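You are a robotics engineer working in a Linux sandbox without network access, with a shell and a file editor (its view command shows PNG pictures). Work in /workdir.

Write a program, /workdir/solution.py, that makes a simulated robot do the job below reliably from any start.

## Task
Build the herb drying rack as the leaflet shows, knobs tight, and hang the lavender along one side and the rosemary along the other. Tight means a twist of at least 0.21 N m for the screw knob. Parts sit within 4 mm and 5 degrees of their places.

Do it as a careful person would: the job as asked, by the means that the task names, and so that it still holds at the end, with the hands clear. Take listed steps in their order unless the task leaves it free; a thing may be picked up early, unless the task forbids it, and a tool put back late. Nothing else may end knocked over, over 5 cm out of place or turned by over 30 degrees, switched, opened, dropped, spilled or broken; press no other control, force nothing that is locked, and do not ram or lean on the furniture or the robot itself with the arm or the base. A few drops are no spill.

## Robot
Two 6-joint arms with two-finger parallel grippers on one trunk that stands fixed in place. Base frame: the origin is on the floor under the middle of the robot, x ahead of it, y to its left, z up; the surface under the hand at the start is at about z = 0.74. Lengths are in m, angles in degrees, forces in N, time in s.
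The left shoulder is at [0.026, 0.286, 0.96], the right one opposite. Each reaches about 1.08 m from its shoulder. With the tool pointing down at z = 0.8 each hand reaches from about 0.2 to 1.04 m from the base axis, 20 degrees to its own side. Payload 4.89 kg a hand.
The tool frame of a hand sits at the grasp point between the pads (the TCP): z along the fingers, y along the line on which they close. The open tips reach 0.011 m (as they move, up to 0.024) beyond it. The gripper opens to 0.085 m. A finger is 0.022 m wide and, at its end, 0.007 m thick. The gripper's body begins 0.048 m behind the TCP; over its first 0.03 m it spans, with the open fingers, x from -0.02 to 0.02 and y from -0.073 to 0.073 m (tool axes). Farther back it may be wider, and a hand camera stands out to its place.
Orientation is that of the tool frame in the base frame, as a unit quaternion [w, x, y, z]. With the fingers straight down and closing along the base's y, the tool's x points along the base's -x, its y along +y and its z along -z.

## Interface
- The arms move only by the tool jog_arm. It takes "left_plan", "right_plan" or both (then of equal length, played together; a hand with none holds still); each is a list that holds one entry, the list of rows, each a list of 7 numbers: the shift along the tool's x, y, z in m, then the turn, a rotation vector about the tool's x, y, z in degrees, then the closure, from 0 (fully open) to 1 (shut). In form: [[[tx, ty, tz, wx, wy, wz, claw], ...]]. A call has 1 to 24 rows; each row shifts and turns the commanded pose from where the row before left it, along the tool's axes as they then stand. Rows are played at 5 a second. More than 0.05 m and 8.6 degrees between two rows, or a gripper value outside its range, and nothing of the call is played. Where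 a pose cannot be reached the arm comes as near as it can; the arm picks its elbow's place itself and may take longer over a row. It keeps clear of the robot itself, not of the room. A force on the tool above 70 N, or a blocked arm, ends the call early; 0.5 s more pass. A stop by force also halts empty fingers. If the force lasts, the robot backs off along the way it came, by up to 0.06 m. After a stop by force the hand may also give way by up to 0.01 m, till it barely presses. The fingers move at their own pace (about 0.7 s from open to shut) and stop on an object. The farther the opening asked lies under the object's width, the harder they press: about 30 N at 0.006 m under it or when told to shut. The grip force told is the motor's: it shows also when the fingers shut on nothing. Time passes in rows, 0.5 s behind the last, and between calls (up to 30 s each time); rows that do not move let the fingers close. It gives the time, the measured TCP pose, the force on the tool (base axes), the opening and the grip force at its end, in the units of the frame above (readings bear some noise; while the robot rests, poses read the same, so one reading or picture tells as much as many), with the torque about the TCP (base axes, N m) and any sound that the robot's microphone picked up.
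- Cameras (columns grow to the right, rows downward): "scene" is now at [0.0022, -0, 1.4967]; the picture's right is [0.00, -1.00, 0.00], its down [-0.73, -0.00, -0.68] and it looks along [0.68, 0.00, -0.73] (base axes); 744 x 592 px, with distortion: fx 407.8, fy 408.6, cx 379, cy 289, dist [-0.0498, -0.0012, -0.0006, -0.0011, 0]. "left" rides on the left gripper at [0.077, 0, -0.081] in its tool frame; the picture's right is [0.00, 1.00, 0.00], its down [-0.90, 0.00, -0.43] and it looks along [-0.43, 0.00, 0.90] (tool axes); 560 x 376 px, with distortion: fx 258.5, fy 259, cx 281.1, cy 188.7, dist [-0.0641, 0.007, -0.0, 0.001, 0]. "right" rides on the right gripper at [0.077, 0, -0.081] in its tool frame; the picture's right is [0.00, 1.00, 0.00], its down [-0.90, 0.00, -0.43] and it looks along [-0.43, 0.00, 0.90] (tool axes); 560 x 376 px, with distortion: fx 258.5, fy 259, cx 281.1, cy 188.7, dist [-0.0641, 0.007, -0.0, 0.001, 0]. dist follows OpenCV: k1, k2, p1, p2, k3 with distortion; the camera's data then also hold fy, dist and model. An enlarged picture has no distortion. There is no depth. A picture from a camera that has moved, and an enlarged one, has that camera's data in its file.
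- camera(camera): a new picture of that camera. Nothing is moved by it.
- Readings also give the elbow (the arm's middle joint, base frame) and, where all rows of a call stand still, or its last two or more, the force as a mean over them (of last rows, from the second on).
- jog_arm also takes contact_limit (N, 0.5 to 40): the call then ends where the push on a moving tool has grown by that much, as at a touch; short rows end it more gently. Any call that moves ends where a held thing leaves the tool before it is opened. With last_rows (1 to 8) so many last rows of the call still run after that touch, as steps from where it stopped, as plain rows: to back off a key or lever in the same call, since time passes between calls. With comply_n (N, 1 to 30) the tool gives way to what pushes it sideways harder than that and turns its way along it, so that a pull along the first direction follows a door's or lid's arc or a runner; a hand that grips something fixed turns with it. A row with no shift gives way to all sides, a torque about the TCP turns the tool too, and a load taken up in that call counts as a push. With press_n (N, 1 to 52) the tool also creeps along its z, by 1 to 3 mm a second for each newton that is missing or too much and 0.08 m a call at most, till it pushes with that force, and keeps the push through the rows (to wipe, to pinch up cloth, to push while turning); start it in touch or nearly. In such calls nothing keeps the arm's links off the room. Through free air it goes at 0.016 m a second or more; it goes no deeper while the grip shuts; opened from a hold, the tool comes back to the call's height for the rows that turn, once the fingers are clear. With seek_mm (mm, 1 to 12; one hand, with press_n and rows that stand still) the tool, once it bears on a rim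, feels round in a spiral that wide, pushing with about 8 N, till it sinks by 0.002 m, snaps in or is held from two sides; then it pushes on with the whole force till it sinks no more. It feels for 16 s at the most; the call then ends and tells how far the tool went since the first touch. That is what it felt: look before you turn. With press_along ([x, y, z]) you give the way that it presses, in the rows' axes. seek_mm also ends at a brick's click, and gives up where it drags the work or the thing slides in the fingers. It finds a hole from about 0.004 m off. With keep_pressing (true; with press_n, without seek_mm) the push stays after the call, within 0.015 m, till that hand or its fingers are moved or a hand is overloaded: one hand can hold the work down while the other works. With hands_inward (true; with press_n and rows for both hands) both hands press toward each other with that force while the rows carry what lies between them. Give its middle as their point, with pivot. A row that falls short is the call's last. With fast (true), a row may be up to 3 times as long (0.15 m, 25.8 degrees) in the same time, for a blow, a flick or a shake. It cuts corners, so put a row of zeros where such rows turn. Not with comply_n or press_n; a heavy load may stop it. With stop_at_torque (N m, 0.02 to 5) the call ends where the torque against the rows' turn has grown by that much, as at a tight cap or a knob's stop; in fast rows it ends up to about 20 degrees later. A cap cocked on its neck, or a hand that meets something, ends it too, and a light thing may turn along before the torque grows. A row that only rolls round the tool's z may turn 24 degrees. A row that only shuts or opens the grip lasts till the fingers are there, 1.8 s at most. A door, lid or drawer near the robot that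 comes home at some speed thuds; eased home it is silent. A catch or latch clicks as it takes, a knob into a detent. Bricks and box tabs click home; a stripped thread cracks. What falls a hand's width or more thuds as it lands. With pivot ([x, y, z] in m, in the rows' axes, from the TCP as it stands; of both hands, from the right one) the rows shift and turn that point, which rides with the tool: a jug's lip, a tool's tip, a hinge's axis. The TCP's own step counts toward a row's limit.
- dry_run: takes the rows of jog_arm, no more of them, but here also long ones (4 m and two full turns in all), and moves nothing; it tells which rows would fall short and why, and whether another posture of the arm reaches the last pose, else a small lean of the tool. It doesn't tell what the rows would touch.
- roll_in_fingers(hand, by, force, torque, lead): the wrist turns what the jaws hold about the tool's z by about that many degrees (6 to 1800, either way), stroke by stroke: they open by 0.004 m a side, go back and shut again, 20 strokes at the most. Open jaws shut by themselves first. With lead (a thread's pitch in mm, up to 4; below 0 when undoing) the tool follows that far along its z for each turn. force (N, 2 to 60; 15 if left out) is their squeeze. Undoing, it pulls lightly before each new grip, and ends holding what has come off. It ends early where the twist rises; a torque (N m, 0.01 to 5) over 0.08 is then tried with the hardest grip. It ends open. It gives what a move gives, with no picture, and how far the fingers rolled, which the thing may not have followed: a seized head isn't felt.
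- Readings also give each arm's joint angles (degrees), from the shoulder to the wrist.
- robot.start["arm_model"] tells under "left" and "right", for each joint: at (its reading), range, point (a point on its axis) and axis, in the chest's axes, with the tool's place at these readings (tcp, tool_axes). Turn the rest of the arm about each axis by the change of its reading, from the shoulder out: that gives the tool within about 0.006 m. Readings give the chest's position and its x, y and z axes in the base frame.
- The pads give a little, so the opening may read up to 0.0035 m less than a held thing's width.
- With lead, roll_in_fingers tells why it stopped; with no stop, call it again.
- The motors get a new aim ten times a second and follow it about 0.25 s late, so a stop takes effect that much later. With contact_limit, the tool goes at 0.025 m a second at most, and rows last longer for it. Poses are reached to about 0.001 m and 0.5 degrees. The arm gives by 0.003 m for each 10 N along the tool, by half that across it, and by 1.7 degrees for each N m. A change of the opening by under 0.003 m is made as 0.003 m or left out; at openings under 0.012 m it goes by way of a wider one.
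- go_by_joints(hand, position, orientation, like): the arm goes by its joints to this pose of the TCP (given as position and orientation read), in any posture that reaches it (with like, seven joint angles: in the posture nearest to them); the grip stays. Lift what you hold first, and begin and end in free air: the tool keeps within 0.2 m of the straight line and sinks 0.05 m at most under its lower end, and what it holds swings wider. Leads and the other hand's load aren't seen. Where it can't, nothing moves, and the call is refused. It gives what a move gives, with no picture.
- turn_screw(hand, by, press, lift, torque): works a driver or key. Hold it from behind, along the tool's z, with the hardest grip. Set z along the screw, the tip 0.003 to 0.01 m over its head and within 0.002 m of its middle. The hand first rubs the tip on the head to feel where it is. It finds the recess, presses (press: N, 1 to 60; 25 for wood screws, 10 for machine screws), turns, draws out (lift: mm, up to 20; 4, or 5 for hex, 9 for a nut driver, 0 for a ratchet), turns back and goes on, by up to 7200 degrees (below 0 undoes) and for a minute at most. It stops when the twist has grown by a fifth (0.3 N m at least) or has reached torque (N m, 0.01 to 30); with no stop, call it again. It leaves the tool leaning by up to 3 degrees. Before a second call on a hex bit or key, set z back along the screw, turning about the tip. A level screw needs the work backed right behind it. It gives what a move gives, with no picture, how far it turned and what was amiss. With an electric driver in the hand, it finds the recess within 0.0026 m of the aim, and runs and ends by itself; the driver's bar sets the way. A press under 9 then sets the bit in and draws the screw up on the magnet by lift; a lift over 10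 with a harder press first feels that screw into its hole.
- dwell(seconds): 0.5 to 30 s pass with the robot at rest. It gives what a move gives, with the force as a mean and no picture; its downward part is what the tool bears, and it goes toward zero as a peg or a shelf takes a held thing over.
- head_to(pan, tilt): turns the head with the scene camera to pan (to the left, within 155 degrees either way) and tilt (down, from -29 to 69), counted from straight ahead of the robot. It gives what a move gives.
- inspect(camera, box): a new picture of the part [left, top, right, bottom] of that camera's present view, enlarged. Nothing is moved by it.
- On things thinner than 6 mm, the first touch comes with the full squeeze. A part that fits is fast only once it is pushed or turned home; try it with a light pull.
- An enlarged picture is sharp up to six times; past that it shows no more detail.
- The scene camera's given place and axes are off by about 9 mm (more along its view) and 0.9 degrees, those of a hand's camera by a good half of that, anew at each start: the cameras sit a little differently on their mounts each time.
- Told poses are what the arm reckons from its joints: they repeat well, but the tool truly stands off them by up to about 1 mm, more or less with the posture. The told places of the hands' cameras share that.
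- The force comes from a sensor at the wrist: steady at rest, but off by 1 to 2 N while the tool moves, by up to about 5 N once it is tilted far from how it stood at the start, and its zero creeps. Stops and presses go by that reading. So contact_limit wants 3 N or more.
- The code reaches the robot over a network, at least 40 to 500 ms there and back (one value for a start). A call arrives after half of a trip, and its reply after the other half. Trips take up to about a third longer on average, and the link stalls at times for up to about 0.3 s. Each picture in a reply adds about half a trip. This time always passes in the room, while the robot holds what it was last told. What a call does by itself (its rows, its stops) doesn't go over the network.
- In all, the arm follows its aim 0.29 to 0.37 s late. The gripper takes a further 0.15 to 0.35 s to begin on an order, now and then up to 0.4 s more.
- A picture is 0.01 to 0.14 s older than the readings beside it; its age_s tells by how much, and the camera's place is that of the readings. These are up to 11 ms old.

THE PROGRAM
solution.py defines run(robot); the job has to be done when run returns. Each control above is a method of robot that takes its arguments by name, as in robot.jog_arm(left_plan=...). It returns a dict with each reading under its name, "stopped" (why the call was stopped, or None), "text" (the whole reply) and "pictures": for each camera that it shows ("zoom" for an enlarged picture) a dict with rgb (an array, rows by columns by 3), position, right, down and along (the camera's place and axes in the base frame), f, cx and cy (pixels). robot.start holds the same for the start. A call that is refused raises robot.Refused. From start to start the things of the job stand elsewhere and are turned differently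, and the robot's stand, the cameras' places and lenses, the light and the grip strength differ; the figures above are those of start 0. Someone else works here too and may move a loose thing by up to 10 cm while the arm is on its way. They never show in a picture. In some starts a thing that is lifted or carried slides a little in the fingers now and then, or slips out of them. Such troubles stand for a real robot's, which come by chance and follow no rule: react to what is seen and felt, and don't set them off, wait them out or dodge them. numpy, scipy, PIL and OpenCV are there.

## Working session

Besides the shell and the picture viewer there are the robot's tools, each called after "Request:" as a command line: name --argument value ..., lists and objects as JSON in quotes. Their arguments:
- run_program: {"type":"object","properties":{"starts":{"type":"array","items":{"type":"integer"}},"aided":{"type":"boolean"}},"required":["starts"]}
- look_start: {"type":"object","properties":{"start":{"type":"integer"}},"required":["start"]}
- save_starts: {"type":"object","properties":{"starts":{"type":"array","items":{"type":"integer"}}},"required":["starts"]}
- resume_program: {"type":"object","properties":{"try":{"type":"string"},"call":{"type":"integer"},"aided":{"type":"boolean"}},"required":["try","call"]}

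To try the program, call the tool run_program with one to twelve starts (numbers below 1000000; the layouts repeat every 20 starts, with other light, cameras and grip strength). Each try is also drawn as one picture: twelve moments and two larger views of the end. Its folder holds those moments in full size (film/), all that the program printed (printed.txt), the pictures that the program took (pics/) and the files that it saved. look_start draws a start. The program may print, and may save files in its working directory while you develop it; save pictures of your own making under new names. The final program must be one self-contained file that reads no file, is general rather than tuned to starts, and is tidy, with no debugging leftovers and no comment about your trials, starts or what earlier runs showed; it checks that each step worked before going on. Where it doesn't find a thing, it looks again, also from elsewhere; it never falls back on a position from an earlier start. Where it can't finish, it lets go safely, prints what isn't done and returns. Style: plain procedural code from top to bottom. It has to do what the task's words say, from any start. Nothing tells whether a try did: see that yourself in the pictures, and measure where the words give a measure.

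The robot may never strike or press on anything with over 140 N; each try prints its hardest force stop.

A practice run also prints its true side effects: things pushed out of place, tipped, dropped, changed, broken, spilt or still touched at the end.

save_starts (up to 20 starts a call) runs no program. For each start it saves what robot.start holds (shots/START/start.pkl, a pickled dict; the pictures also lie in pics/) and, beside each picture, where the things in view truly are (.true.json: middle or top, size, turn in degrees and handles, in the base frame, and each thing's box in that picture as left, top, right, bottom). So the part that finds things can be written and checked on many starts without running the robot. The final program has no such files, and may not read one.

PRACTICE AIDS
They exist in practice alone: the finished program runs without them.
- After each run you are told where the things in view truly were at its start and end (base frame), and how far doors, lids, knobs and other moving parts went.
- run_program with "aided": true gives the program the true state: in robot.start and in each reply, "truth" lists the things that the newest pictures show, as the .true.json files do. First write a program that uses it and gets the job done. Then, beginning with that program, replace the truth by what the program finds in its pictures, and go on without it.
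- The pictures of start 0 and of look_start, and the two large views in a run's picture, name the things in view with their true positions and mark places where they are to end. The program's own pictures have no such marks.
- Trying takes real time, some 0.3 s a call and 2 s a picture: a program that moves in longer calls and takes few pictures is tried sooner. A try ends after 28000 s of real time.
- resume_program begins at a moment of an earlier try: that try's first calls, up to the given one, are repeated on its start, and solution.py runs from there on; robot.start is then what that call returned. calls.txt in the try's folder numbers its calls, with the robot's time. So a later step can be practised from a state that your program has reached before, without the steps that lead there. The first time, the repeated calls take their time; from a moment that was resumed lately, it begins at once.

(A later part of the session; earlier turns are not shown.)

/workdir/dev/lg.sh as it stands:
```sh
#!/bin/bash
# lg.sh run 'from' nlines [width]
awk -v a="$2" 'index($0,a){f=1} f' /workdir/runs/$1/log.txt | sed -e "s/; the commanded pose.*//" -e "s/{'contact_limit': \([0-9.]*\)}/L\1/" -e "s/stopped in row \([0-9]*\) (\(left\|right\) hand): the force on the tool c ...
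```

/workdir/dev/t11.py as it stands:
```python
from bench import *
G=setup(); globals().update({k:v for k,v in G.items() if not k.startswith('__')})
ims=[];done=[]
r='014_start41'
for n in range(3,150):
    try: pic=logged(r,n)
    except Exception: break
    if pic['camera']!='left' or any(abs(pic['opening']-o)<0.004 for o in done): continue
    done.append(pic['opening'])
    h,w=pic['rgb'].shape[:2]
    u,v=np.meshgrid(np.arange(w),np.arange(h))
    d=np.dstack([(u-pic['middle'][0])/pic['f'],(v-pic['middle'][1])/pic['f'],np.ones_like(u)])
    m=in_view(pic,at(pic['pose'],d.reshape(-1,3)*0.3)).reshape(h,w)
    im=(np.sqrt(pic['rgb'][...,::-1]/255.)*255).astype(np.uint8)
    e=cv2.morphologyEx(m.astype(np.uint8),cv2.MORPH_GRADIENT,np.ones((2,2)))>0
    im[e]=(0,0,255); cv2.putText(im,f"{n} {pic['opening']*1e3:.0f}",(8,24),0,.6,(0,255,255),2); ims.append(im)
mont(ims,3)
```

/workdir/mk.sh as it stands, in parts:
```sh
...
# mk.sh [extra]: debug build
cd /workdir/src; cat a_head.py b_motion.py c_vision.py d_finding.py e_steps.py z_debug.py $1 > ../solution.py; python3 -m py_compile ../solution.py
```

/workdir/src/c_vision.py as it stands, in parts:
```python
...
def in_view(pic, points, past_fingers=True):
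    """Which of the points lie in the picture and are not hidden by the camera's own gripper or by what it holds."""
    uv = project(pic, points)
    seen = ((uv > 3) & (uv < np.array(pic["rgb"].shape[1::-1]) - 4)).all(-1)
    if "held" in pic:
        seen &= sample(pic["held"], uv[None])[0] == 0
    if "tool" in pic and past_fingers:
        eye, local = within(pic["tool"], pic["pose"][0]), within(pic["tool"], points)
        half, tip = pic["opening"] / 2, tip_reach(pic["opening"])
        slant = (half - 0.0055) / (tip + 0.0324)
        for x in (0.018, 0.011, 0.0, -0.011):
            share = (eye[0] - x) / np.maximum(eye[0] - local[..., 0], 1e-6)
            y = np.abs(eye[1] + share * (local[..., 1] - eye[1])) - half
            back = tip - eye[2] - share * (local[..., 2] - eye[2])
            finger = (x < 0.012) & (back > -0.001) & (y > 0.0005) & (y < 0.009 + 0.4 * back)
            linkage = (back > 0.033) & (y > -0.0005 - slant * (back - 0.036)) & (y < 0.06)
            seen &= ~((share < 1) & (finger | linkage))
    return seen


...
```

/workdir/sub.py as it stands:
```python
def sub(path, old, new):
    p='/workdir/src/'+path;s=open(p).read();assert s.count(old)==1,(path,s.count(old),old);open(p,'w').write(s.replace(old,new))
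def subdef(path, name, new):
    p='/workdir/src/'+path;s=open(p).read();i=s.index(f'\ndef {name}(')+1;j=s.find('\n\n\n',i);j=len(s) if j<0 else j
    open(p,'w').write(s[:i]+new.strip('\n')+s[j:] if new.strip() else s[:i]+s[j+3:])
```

```bash
cd /workdir; python3 - <<'E'
from sub import *
sub('c_vision.py','''            finger = (x < 0.012) & (back > -0.001) & (y > 0.0005) & (y < 0.009 + 0.4 * back)
            linkage = (back > 0.033) & (y > -0.0005 - slant * (back - 0.036)) & (y < 0.06)
''','''            finger = (x < 0.012) & (back > -0.001) & (y > 0.0005) & (y < 0.009 + 0.4 * back)
            linkage = (back > 0.033) & (y > -0.0005 - slant * (back - 0.036)) & (y < back - 0.008)
''')
E
cd dev; python3 t11.py; python3 t13.py 014 dish,rail,knob,lavender | awk '{$NF="";print}' | sed 's/ *| base.*//' | cut -c1-90 | paste - - | sed 's/  */ /g' | cut -c1-170
```

```text
41 11 dish d=[-0. 0. -0.] [-0. 0. 0.] err=[ 1.1 0.5 -1.2] 0.2s	41 16 dish d=[-0. -0. -0.] [-0. -0. 0.] err=[ 1.3 0.8 -1.1] 0.2s
41 59 rail d=[-0.1 -0.1 0.2] [ 0. -0.1 0.1] err=[ 1.8 0.9 -0.6] 	41 64 knob d=[ 0.6 0.1 -0.8] [-0. -0. -0.] err=[ 1.2 0.3 -1.9] 
41 70 knob d=[ 0.6 0.1 -0.8] [-0.1 -0. -0. ] err=[ 1.9 0.8 -2. ] 	41 78 lavender d=[ 1.1 1. -0.4] [-0.1 0. -0. ] err=[ 1.3 -0.5 -5.5] 
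41 79 lavender d=[-0.7 0.6 1.1] [0.1 0. 0. ] err=[ 0.6 1.5 -3.2] 	41 87 lavender d=[ 1.6 0.2 -6.5] [ 0.5 0. -0. ] err=[ 3.7 -4.4 -7. ] 
41 88 lavender d=[ 1.4 0.3 -6.2] [ 0.3 0. -0. ] err=[ 3.7 -4.5 -7. ] 	41 96 lavender d=[0.4 0.9 0.9] [ 0.2 -0. -0. ] err=[ 1.3 0.3 -4.6] 
41 97 lavender d=[ 0.8 1. -0. ] [ 0. -0. -0.] err=[ 0.7 -0.9 -5.4] 	41 105 lavender d=[1.1 0.9 0.2] [-0.1 0. -0. ] err=[ 1.6 -1. -5.3] 
41 106 lavender d=[ 1.3 -0.3 -0.5] [ 0. -0. 0.] err=[ 0.3 -0.9 -5.5] 	41 118 lavender d=[ 2.1 0.1 -4.2] [ 0.3 -0. 0. ] err=[ 2.3 -2. -7.8] 
41 119 lavender d=[ 2.2 0.1 -4.4] [ 0.3 -0. 0. ] err=[ 2.2 -2.1 -7. ] 	41 126 lavender d=[ 0.9 0.2 -0.5] [-0.1 -0. -0. ] err=[ 1.3 0.8 -5. ] 
41 127 lavender d=[ 2.7 -0. -2.3] [ 0.3 -0. 0. ] err=[ 2.2 -0.1 -7.2] 	41 134 lavender d=[ 1.6 0.4 -0.8] [ 0.2 -0. -0. ] err=[ 1.4 -0.8 -6.6] 
41 135 lavender d=[ 2. 0.4 -1.1] [ 0.2 -0. -0. ] err=[ 2.2 -1.3 -6.4] 	41 142 lavender d=[0.1 0.4 0.5] [ 0.2 -0. 0. ] err=[ 0.6 2. -4. ] 
41 143 lavender d=[ 2.1 0.8 -1.3] [-0.1 -0. -0. ] err=[ 0.7 0.3 -5.9] 	42 9 dish d=[ 0. -0. -0.] [-0. -0. 0.] err=[-0.6 -0.6 -2.2] 0.2s
42 13 dish d=[ 0. -0. -0.] [ 0. 0. -0.] err=[ 0. -1.1 -0.4] 0.2s	44 10 dish d=[ 0. 0. -0.] [ 0. 0. -0.] err=[ 0.9 0.2 -1.1] 0.2s
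44 14 dish d=[-0. 0. -0.] [-0. 0. -0.] err=[ 0.8 0.1 -1.8] 0.2s	46 10 dish d=[ 0.5 -0.1 -5.7] [-0. 1. -0.1] err=[-0. -1.7 -1.6] 0.2s
46 14 dish d=[-0. -0.1 -5.7] [-0.1 1.2 0. ] err=[-0.5 -1.2 -1.6] 0.2s	46 28 rail d=[ 0.4 -0.1 -0.5] [-0.1 0. 0.1] err=[ 0. -1.8 -1.2] 
46 29 rail d=[-0. -0.1 -0.5] [-0.1 -3.7 -0.1] err=[ 0.1 -0.9 -1.3] 	46 33 knob d=[ 0.6 0.1 -0.7] [-0.1 0. -0. ] err=[ 1.7 -0.9 -2.4] 
46 38 knob d=[ 0.9 -0.1 -0.4] [ 0.1 0. -0. ] err=[ 1. -0.5 -2.4] 	46 45 lavender d=[1.3 0.6 0.3] [ 0.1 0. -0. ] err=[ 1.5 -0.6 -5.3] 
46 46 lavender d=[1.2 0.5 0.3] [ 0.1 0. -0. ] err=[ 1.4 -0.1 -4.5] 	46 53 lavender d=[1.1 0.4 0.3] [ 0.3 0. -0. ] err=[ 0.9 -0.5 -4.9] 
46 54 lavender d=[ 1.3 0.5 -0.1] [ 0.1 -0. -0. ] err=[ 1.1 -0.5 -4.7] 	46 61 lavender d=[ 1.5 0.5 -0.9] [ 0.2 -0. -0. ] err=[ 1.2 -0.1 -6.9] 
46 62 lavender d=[0.6 0.4 0.1] [ 0.1 -0. 0. ] err=[-0.1 -0.6 -5.2] 	46 69 lavender d=[0.7 0.4 1.8] [-0. 0. -0.] err=[-0.1 -0.6 -2.6] 
46 70 lavender d=[0.5 0.4 0.1] [ 0. -0. -0.] err=[-0.5 -0.7 -4.1] 	46 81 lavender d=[2.3 0.1 1.4] [ 0. -0. -0.] err=[ 3.4 0.4 -7.8] 
46 82 lavender d=[2.4 0. 1.2] [ 0.1 -0. -0. ] err=[ 3.3 1. -9. ] 	46 89 lavender d=[ 1.3 -0.7 -1. ] [ 0. -0. 0.] err=[ 1.8 0.7 -5.9] 
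46 90 lavender d=[ 1.1 -0.7 -0.8] [-0. -0. 0.] err=[ 1.3 0.3 -6.1] 	46 97 lavender d=[ 1. 0.3 -1. ] [-0. 0. -0.] err=[ 0.8 -0.2 -6.1] 
46 98 lavender d=[ 1.6 0.4 -1.7] [-0.1 -0. -0. ] err=[ 1.5 -0.6 -6.8] 	46 105 lavender d=[ 1.8 0.5 -1.6] [ 0.2 -0. -0. ] err=[ 2.3 -0.5 -7.1] 
46 106 lavender d=[ 2. 0.5 -1.8] [ 0.2 -0. -0. ] err=[ 3.1 -0.6 -6.9] 	47 10 dish d=[ 0. -0. -0.] [ 0. -0. -0.] err=[-0.2 1.5 -2. ] 0.2s
47 14 dish d=[-0. 0. -0.] [-0. 0. -0.] err=[ 0.2 0.7 -1.9] 0.3s	47 26 rail d=[-0.3 -0.2 0.1] [ 0. -0.3 -0. ] err=[-0.4 1.4 -2. ] 
47 27 rail d=[ 0.1 -0.2 0.3] [-0. 3.8 -0.1] err=[-0.1 1.7 -1.8] 	47 28 rail d=[ 0.1 -0.2 0.3] [ 0. 3.6 -0.1] err=[-0.3 1.7 -2. ] 
47 33 knob d=[ 0.1 0. -0.6] [ 0. -0. 0.] err=[-1.4 -0.3 -3.1] 	47 38 knob d=[ 0. -0. -0.3] [-0. -0. 0.] err=[-1.8 0.2 -3.3] 
47 39 knob d=[ 0. 0. -0.2] [ 0. -0. 0.] err=[-1.7 -0.6 -2.4] 	47 46 lavender d=[ 1.7 0.1 -0.9] [ 0.5 -0. -0. ] err=[-0.2 -0.4 -7.4] 
47 47 lavender d=[0.7 0.1 0. ] [ 0.1 0. -0. ] err=[-1.8 -1. -6.6] 	47 54 lavender d=[ 1.2 0.1 -0.6] [ 0.3 -0. 0. ] err=[-1.7 -0.5 -6.7] 
47 55 lavender d=[ 1.9 -0.1 0.2] [0.4 0. 0. ] err=[-0.6 -0.3 -5.8] 	47 62 lavender d=[ 2.6 0.5 -3.4] [ 0.1 -0. -0. ] err=[ 0.5 -0.5 -8.9] 
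47 63 lavender d=[ 0.1 -0.1 -0.5] [0.3 0. 0. ] err=[-1.9 -0.4 -5.7] 	47 74 lavender d=[ 1. -0.2 -1. ] [-0. -0. 0.] err=[-1.1 -1.4 -7. ] 
47 75 lavender d=[ 0.7 -0.1 -0.6] [0.1 0. 0. ] err=[-1.2 -1.4 -7.4] 	47 82 lavender d=[ 0.9 -0.2 0.3] [-0.5 0. -0. ] err=[-2.1 0.7 -5.3] 
47 83 lavender d=[ 2.6 -0.7 -3.1] [-0.1 0. 0. ] err=[-0.8 0.7 -8.7] 	47 94 lavender d=[ 1.6 -0.7 -1.3] [0.1 0. 0. ] err=[-0.5 0.9 -7.4] 
47 95 lavender d=[ 1.9 -0.6 -1.8] [ 0. -0. 0.] err=[-0.9 0.5 -8. ] 	47 102 lavender d=[ 1.6 -0.1 -1.5] [ 0.1 -0. 0. ] err=[-0.8 0.8 -7.8] 
47 103 lavender d=[ 1.8 -0.2 -1.8] [ 0.2 -0. 0. ] err=[-0.5 -0.2 -8. ] 	47 110 lavender d=[ 2.7 -0. 1.8] [-0.2 -0. -0. ] err=[-0.6 -0.1 -8.8] 
47 111 lavender d=[ 2.2 -0.1 2.3] [-0.1 -0. 0. ] err=[-0.3 -0.1 -8.6] 	48 10 dish d=[ 0. 0. -0.] [0. 0. 0.] err=[ 0.6 -0.8 0.4] 0.2s
48 14 dish d=[ 0. -0.3 -7.4] [-0. 1.4 0. ] err=[ 0.3 -1.3 -1. ] 0.2s	49 10 dish d=[-0. -0. -0.] [-0. -0. 0.] err=[ 0.6 -0.7 -0.4] 0.3s
49 14 dish d=[ 0. -0.2 -3.5] [-0. -0.1 -0.1] err=[-0.2 -1. -0.2] 0.2s	49 34 rail d=[ 0.2 -0.2 -0.6] [-0. 0.1 -0. ] err=[-0.2 -1. -0.3] 
49 38 knob d=[ 0.7 -0.1 -0.5] [ 0. -0. -0.] err=[ 1.3 -0.5 -1.6] 	49 43 knob d=[ 1. -0.1 -1. ] [ 0.1 -0. -0. ] err=[ 0.7 -1. -1.6] 
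49 50 lavender d=[ 1.9 0.5 -1.5] [ 0. -0. -0.] err=[ 0.1 0.6 -5.1] 	49 51 lavender d=[ 1.9 0.4 -1.7] [ 0.1 -0. -0. ] err=[ 0.1 0.6 -6.1] 
49 58 lavender d=[ 1.5 0.3 -1.8] [-0.2 -0. -0. ] err=[-0.5 1.2 -5.8] 	49 59 lavender d=[ 1.7 0.3 -2. ] [-0.1 -0. -0. ] err=[ 0. 1.4 -6.3] 
49 66 lavender d=[ 1.7 0.3 -7.4] [-0.1 -0. -0. ] err=[ 0.1 0.2 -6.2] 	49 72 lavender d=[ 1.4 0.4 -1.4] [-0. -0. -0.] err=[-0.1 0.7 -6.2] 
49 73 lavender d=[-0.3 0.1 1.3] [0. 0. 0.] err=[ 0.1 3.7 -3.6] 	50 11 dish d=[ 0.7 -0.1 -8. ] [-0.1 1.4 0.1] err=[-0.3 -0.1 -1.3] 0.2s
50 16 dish d=[ 0. 0. -0.] [ 0. 0. -0.] err=[-0.2 -0.4 -0. ] 0.2s	51 9 dish d=[ 0. 0. -0.] [-0. 0. -0.] err=[ 0.2 -0. -0. ] 0.3s
51 13 dish d=[-0. 0. -0.] [-0. -0. -0.] err=[0. 0.3 0.2] 0.2s	52 9 dish d=[ 0.2 -0.1 -3.1] [-0.1 1. 0.1] err=[ 0.5 -0.4 -1.2] 0.2s
52 13 dish d=[-0. -0. -0.] [0. 0. 0.] err=[-0. -0. -0.8] 0.2s	53 10 dish d=[ 0.5 -0. -1.2] [-0.1 1.4 0.1] err=[-0. 0.9 -0.4] 0.2s
53 14 dish d=[-0. 0. -0.] [ 0. -0. -0.] err=[-0.2 0.9 0.3] 0.2s	
```

View /tmp/a.png

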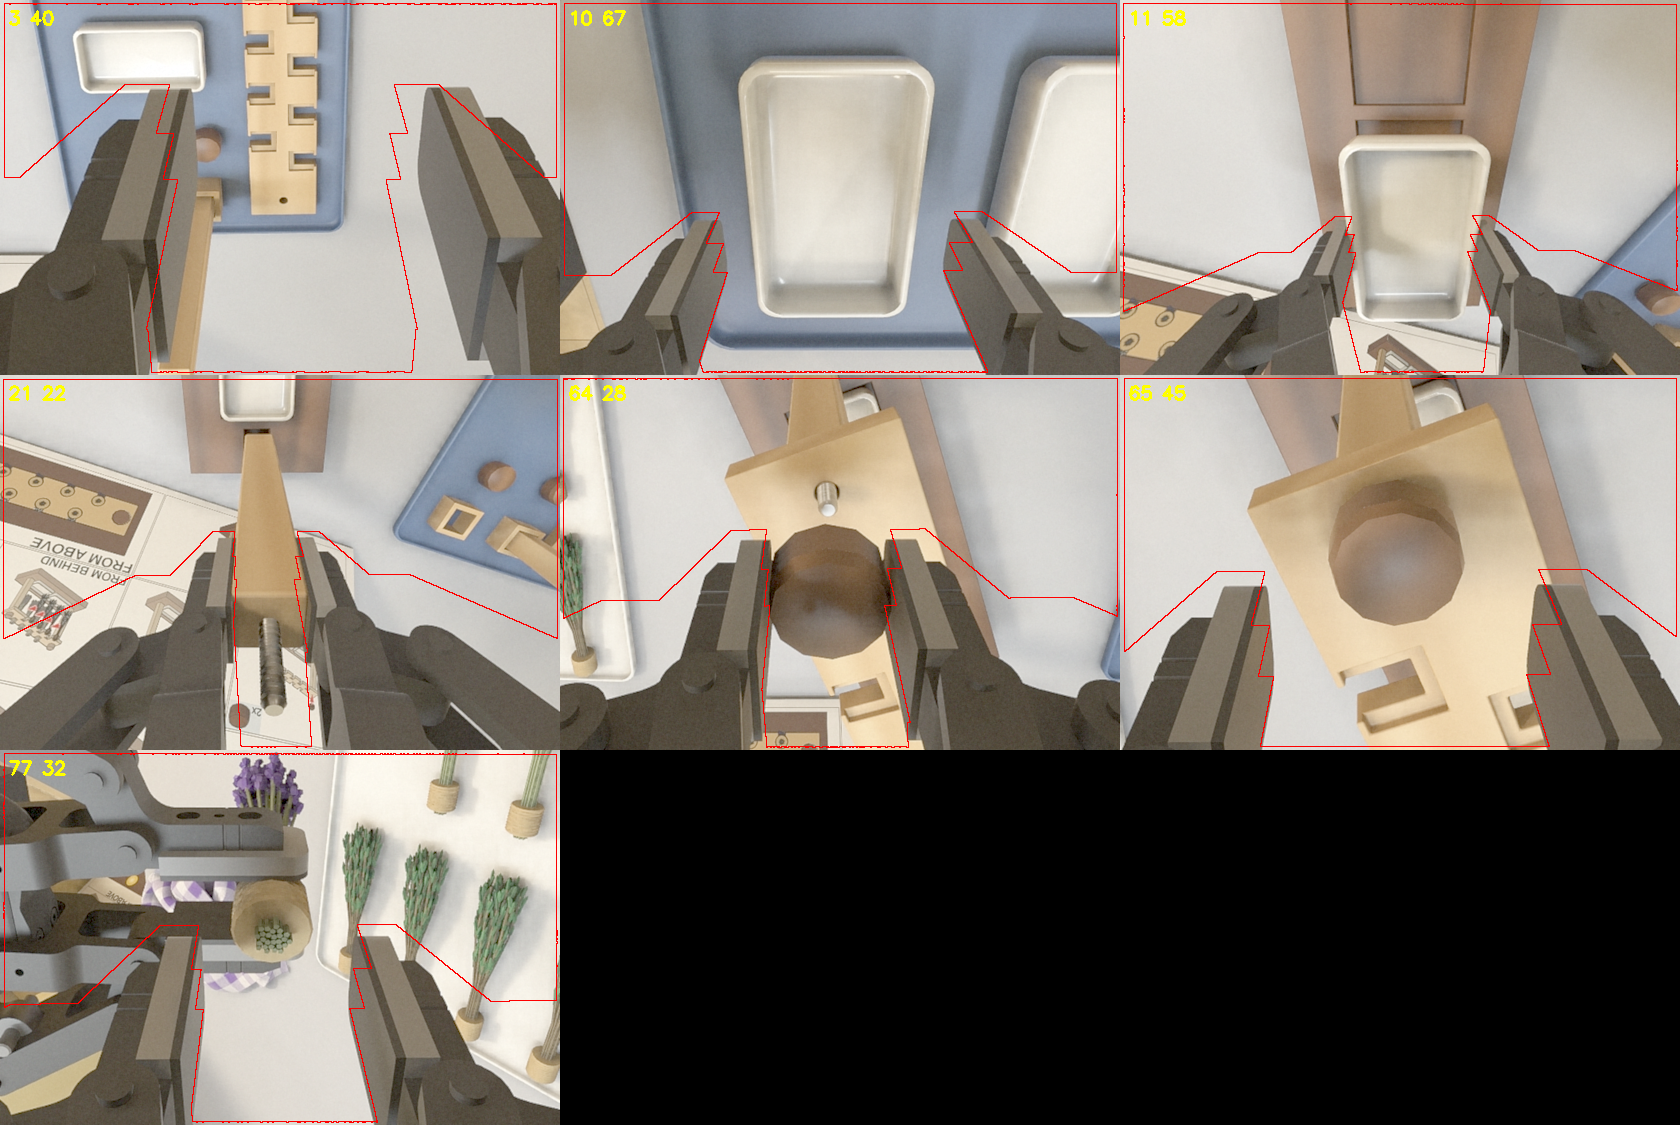

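```bash
cd /workdir; cat sub.py; dev/lg.sh 014_start46 '== rail' 44 165 | grep -v "^pic"; dev/lg.sh 014_start47 '== knob 1' 44 165 | grep -v "^pic"
```

```text
def sub(path, old, new):
    p='/workdir/src/'+path;s=open(p).read();assert s.count(old)==1,(path,s.count(old),old);open(p,'w').write(s.replace(old,new))
def subdef(path, name, new):
    p='/workdir/src/'+path;s=open(p).read();i=s.index(f'\ndef {name}(')+1;j=s.find('\n\n\n',i);j=len(s) if j<0 else j
    open(p,'w').write(s[:i]+new.strip('\n')+s[j:] if new.strip() else s[:i]+s[j+3:])
== rail 0 0 177.1
 t=180 l p=[735.8 437.2 882.9] z=[-0.3 -0.3] yaw=0.2 F=[-0.6, -0.2, 0.3] w=39.9 g=0 
spot rail [[0.267, 0.723, 0.435, 0.0]]
FIT [26] rail sup=0.99 m=29 at=[715.9 432.9 754.3] yaw=0.3 d=[-6.6 -2.1 0.1] [0. 0.1 0.3] err=[ 0.9 -1.1 -1.7] tilt=0
 t=184 l p=[716.3 432.2 791.8] z=[-0.2 -0.3] yaw=-0.0 F=[-0.6, -0.2, 1.0] w=66.9 g=0 
FIT [26, 27] rail sup=0.98 m=30 at=[716.1 432.8 754.3] yaw=0.3 d=[ 0.2 -0.1 0. ] [ 0. 0.1 -0. ] err=[ 1.1 -1.2 -1.7] tilt=0
 t=186 l p=[716.2 432.2 762.9] z=[-0.2 -0.3] yaw=0.1 F=[-0.6, -0.4, 0.8] w=66.9 g=0 L4.0 
 t=188 l p=[716.3 432.5 763.1] z=[-0.1 -0.2] yaw=0.2 F=[-1.4, -0.2, 2.1] w=58.1 g=37 
 t=193 l p=[706.5 49. 996.3] z=[-0.2 0. ] yaw=-82.2 F=[-0.3, -0.2, -0.5] w=58.1 g=37 
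FIT [28] rail sup=0.97 m=24 at=[706. 49.2 987.8] yaw=-82.0 d=[ 0.4 -0.1 -0.5] [-0.1 -0. 0.1] err=[-0. -1.8 -1.2] tilt=0
 t=196 l p=[706.3 49.3 980.7] z=[-0.1 0.1] yaw=-82.2 F=[-0.7, -0.7, -0.2] w=58.1 g=37 L4.0 
 t=197 l p=[706.3 49.3 980.9] z=[-0.1 0.1] yaw=-82.2 F=[-0.7, -0.4, -0.5] w=58.1 g=37 
miss [-1.1 0.6 -0. ]
 t=198 l p=[705.4 50.4 980.5] z=[-0.1 0.1] yaw=-82.2 F=[-0.7, -0.6, -0.3] w=58.1 g=37 
miss [-0.2 -0.5 -0. ]
 t=200 l p=[705.8 50.2 963.2] z=[ 0.5 -0.5] yaw=-82.2 F=[-0.4, -0.6, -1.5] w=58.1 g=37 L3.0 ['TOUCH6
set_down [ 0.7 0.2 10.8]
 t=201 l p=[705. 50.1 985.7] z=[0.5 0. ] yaw=-82.2 F=[-0.5, -0.4, -1.0] w=58.1 g=37 
FIT [29] rail sup=0.97 m=20 at=[705. 50.5 976.7] yaw=-82.2 d=[-0. -0.1 -0.5] [-0.1 -3.7 -0.1] err=[ 0.1 -0.9 -1.3] tilt=4
 t=203 l p=[705.2 48.9 981.8] z=[-0.8 3.9] yaw=-82.4 F=[-0.5, -0.3, -0.9] w=58.1 g=37 L4.0 
 t=204 l p=[705.2 49. 981.3] z=[-0.8 3.9] yaw=-82.4 F=[-0.3, -0.1, -0.5] w=58.1 g=37 
miss [ 0.2 -0.1 -0. ]
 t=207 l p=[705.2 48.9 951.9] z=[-0.8 3.9] yaw=-82.4 F=[-0.1, -0.3, 1.1] w=58.1 g=37 L3.0 ['TOUCH7
set_down [-0.2 0. -0.5]
 t=208 l p=[705.2 48.9 951.9] z=[-0.8 3.9] yaw=-82.4 F=[-0.3, -0.2, 0.4] w=68.4 g=0 
 t=212 l p=[ 704.8 50.2 1043.3] z=[-0.2 0.3] yaw=7.9 F=[-0.6, -0.7, -0.1] w=68.4 g=0 
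FIT [30] rail sup=0.94 m=28 at=[704.8 50.1 942.7] yaw=-82.4 d=[-0.4 -0.3 -0.5] [-0.5 0.1 -0.2] err=[ 0.7 -0.9 -1.3] tilt=0
confirm rail 0 [-0.4 -0.3 -0.5] [-0.5 0.1 -0.2] 0.94
STATE rail t=212.1
== knob -1 0 212.1
 t=216 l p=[817.6 360.6 823. ] z=[ 0.1 -0.1] yaw=0.0 F=[-0.1, -0.7, 0.3] w=68.4 g=0 
spot knob [[0.999, 0.775, 0.282, 0.0], [0.979, 0.767, 0.355, 0.0], [0.194, 0.82, 0.295, 0.0], [0.174, 0.85, 0.427, 0.0], [0.107, 0.855, 0.295, 0.0], [0.1, 0.83, 0.27
FIT [31] knob sup=0.94 m=24 at=[767.2 355.5 763.1] yaw=0.0 d=[-0.3 0.5 -0.2] [-0. 0.1 -0. ] err=[ 0.2 -0.5 -1.4] tilt=0
 t=218 l p=[767.3 355.1 798.5] z=[ 0. -0.] yaw=0.0 F=[-0.8, -0.7, 0.4] w=36.5 g=0 
FIT [31, 32] knob sup=0.97 m=19 at=[767.2 355.7 763.7] yaw=-0.0 d=[-0.1 0.3 0.7] [-0. 0. -0.] err=[ 0.2 -0.3 -0.8] tilt=0
 t=220 l p=[766.8 355.4 770.9] z=[ 0. -0.] yaw=0.0 F=[-0.4, 0.0, 0.9] w=36.5 g=0 L4.0 
 t=222 l p=[766.8 355.4 771.1] z=[ 0. -0.] yaw=0.0 F=[-0.7, -0.3, 1.7] w=27.7 g=37 
== knob 1 0 395.0
 t=399 l p=[743.1 287.8 822.6] z=[-0.2 -0.1] yaw=0.3 F=[0.9, 0.1, 1.8] w=44.9 g=0 
spot knob [[0.992, 0.692, 0.285, 0.0], [0.149, 0.767, 0.33, 0.0], [0.178, 0.767, 0.245, 0.0], [0.106, 0.715, 0.237, 0.0]]
FIT [36] knob sup=0.96 m=22 at=[692.2 284.5 762.3] yaw=-0.0 d=[-0.3 -0.5 -0.6] [ 0. 0.1 -0. ] err=[-1.8 -0.5 -2.2] tilt=0
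 t=402 l p=[692.5 284.3 797.3] z=[ 0.2 -0.2] yaw=-45.1 F=[0.7, 1.6, 1.6] w=36.8 g=0 
FIT [36, 37] knob sup=0.69 m=10 at=[693. 285.5 762.3] yaw=-45.0 d=[-0.1 1.2 -0. ] [-0. -0. 0.] err=[-1. 0.5 -2.2] tilt=0
 t=405 l p=[694.7 287.3 772.4] z=[ 0.3 -0.2] yaw=-45.0 F=[0.4, 0.4, 2.9] w=36.8 g=0 L4.0 ['TOUCH7
 t=406 l p=[694.8 286.9 773.2] z=[0.2 0.2] yaw=-45.0 F=[0.3, 0.2, 3.6] w=27.2 g=44 
 t=410 l p=[ 682.4 -47.1 1013. ] z=[-0.2 0.4] yaw=-0.2 F=[0.8, 0.4, 0.7] w=27.2 g=44 
FIT [38] knob sup=0.88 m=18 at=[ 681.3 -48.8 1001.1] yaw=-0.2 d=[ 0.1 0. -0.4] [-0. -0. 0.] err=[-1.8 0.2 -3.4] tilt=1
FIT [38] outline sup=0.90 m=19 at=[672.4 80. 941.9] yaw=-85.8 d=[-0.3 0.4 -0.1] [-0. 0. -0.1] err=[-0.6 -0. -2.1] tilt=0
FIT [38] stud sup=1.00 m=18 at=[681. -45.2 929.7] yaw=0.0 d=[-0.5 0.4 -0. ] [-0. -0. 0.] err=[ 0. -0.2 -2.3] tilt=0
 t=412 l p=[681.2 -47.8 989.4] z=[-0.3 0.4] yaw=-0.2 F=[0.9, 0.4, 1.4] w=27.2 g=44 L4.0 
 t=414 l p=[680.9 -47. 989.6] z=[-0.3 0.4] yaw=-0.2 F=[1.2, 0.0, 1.1] w=27.6 g=44 
miss [ 0.3 1.7 -0. ]
 t=415 l p=[680.7 -46. 990.6] z=[-0.3 0.4] yaw=-0.2 F=[0.4, 0.2, 1.0] w=27.2 g=44 
miss [ 0.5 0.7 -0. ]
 t=416 l p=[681.3 -44.8 990.5] z=[0.2 0.1] yaw=0.3 F=[1.1, 0.1, 0.3] w=27.6 g=44 
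miss [-0.2 -0.4 -0. ]
 t=418 l p=[681.6 -44.9 984.5] z=[0.2 0.1] yaw=0.3 F=[0.0, 1.2, 2.5] w=27.2 g=44 L3.0 ['TOUCH4
set_down [ 0.5 0.3 10.6]
 t=419 l p=[ 681.6 -44.6 1012.3] z=[0.2 0.1] yaw=0.3 F=[1.0, 0.6, 0.8] w=27.2 g=44 
FIT [39] knob sup=0.88 m=18 at=[ 681.3 -44.5 1002. ] yaw=0.3 d=[ 0.1 0. -0.2] [ 0. -0. 0.] err=[-1.6 -0.6 -2.5] tilt=0
FIT [39] outline sup=0.90 m=19 at=[672.3 80. 941.9] yaw=-85.9 d=[-0.3 0.2 -0.1] [ 0. 0. -0.1] err=[-0.7 0. -2.1] tilt=0
FIT [39] stud sup=1.00 m=17 at=[680.8 -45.3 929.6] yaw=0.0 d=[-0.5 0.4 -0. ] [-0. -0. 0.] err=[-0.2 -0.3 -2.4] tilt=0
 t=421 l p=[681.1 -44.6 991.4] z=[-0.4 -0.1] yaw=-0.2 F=[1.0, 0.5, 1.2] w=27.2 g=44 L4.0 
 t=422 l p=[681. -44.6 991.5] z=[-0.4 -0.1] yaw=-0.2 F=[1.0, 0.8, 1.3] w=27.6 g=43 
miss [ 0.1 -0.7 -0. ]
 t=424 l p=[681.1 -45.8 991.5] z=[0.1 0.5] yaw=-0.2 F=[0.6, 1.0, 1.9] w=27.2 g=44 
miss [-0.1 0.4 -0. ]
 t=425 l p=[681.3 -46. 979.2] z=[0.1 0.4] yaw=-0.2 F=[0.1, 0.8, 2.2] w=27.6 g=44 L3.0 ['TOUCH5
set_down [ 0.3 -0.6 5.5]
 t=492 l p=[680.2 -44.9 977.6] z=[-0. 0.4] yaw=-179.7 F=[0.9, 1.0, 0.6] w=40.8 g=0 roll ['fingers rolled: 1080.0', 'strokes: 7']
 t=557 l p=[679.8 -45. 976.2] z=[-0. -0.6] yaw=-179.7 F=[0.1, 0.5, 1.5] w=40.8 g=0 roll ['fingers rolled: 900.0', 'strokes: 6']
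 t=592 l p=[678.7 -44.4 976.5] z=[-0.4 -0.5] yaw=-26.6 F=[0.4, 0.4, 1.3] w=40.8 g=0 roll ['fingers rolled: 202.0', 'strokes: 4', 'stopped: the twist at the wrist ros
 t=596 l p=[ 678.8 -44.1 1006.7] z=[-0.2 -0.7] yaw=0.3 F=[0.6, 0.7, 1.2] w=44.9 g=0 
 t=598 l p=[ 671.6 78.9 1041.8] z=[-0. 0.] yaw=4.3 F=[0.3, 0.1, 0.9] w=44.9 g=0 
FIT [41] rail sup=0.83 m=23 at=[671.7 79.3 941.9] yaw=-85.9 d=[ 0.3 -0.4 -0.1] [ 0.1 -0. -0.1] err=[-1.3 -0.6 -2.1] tilt=0
```

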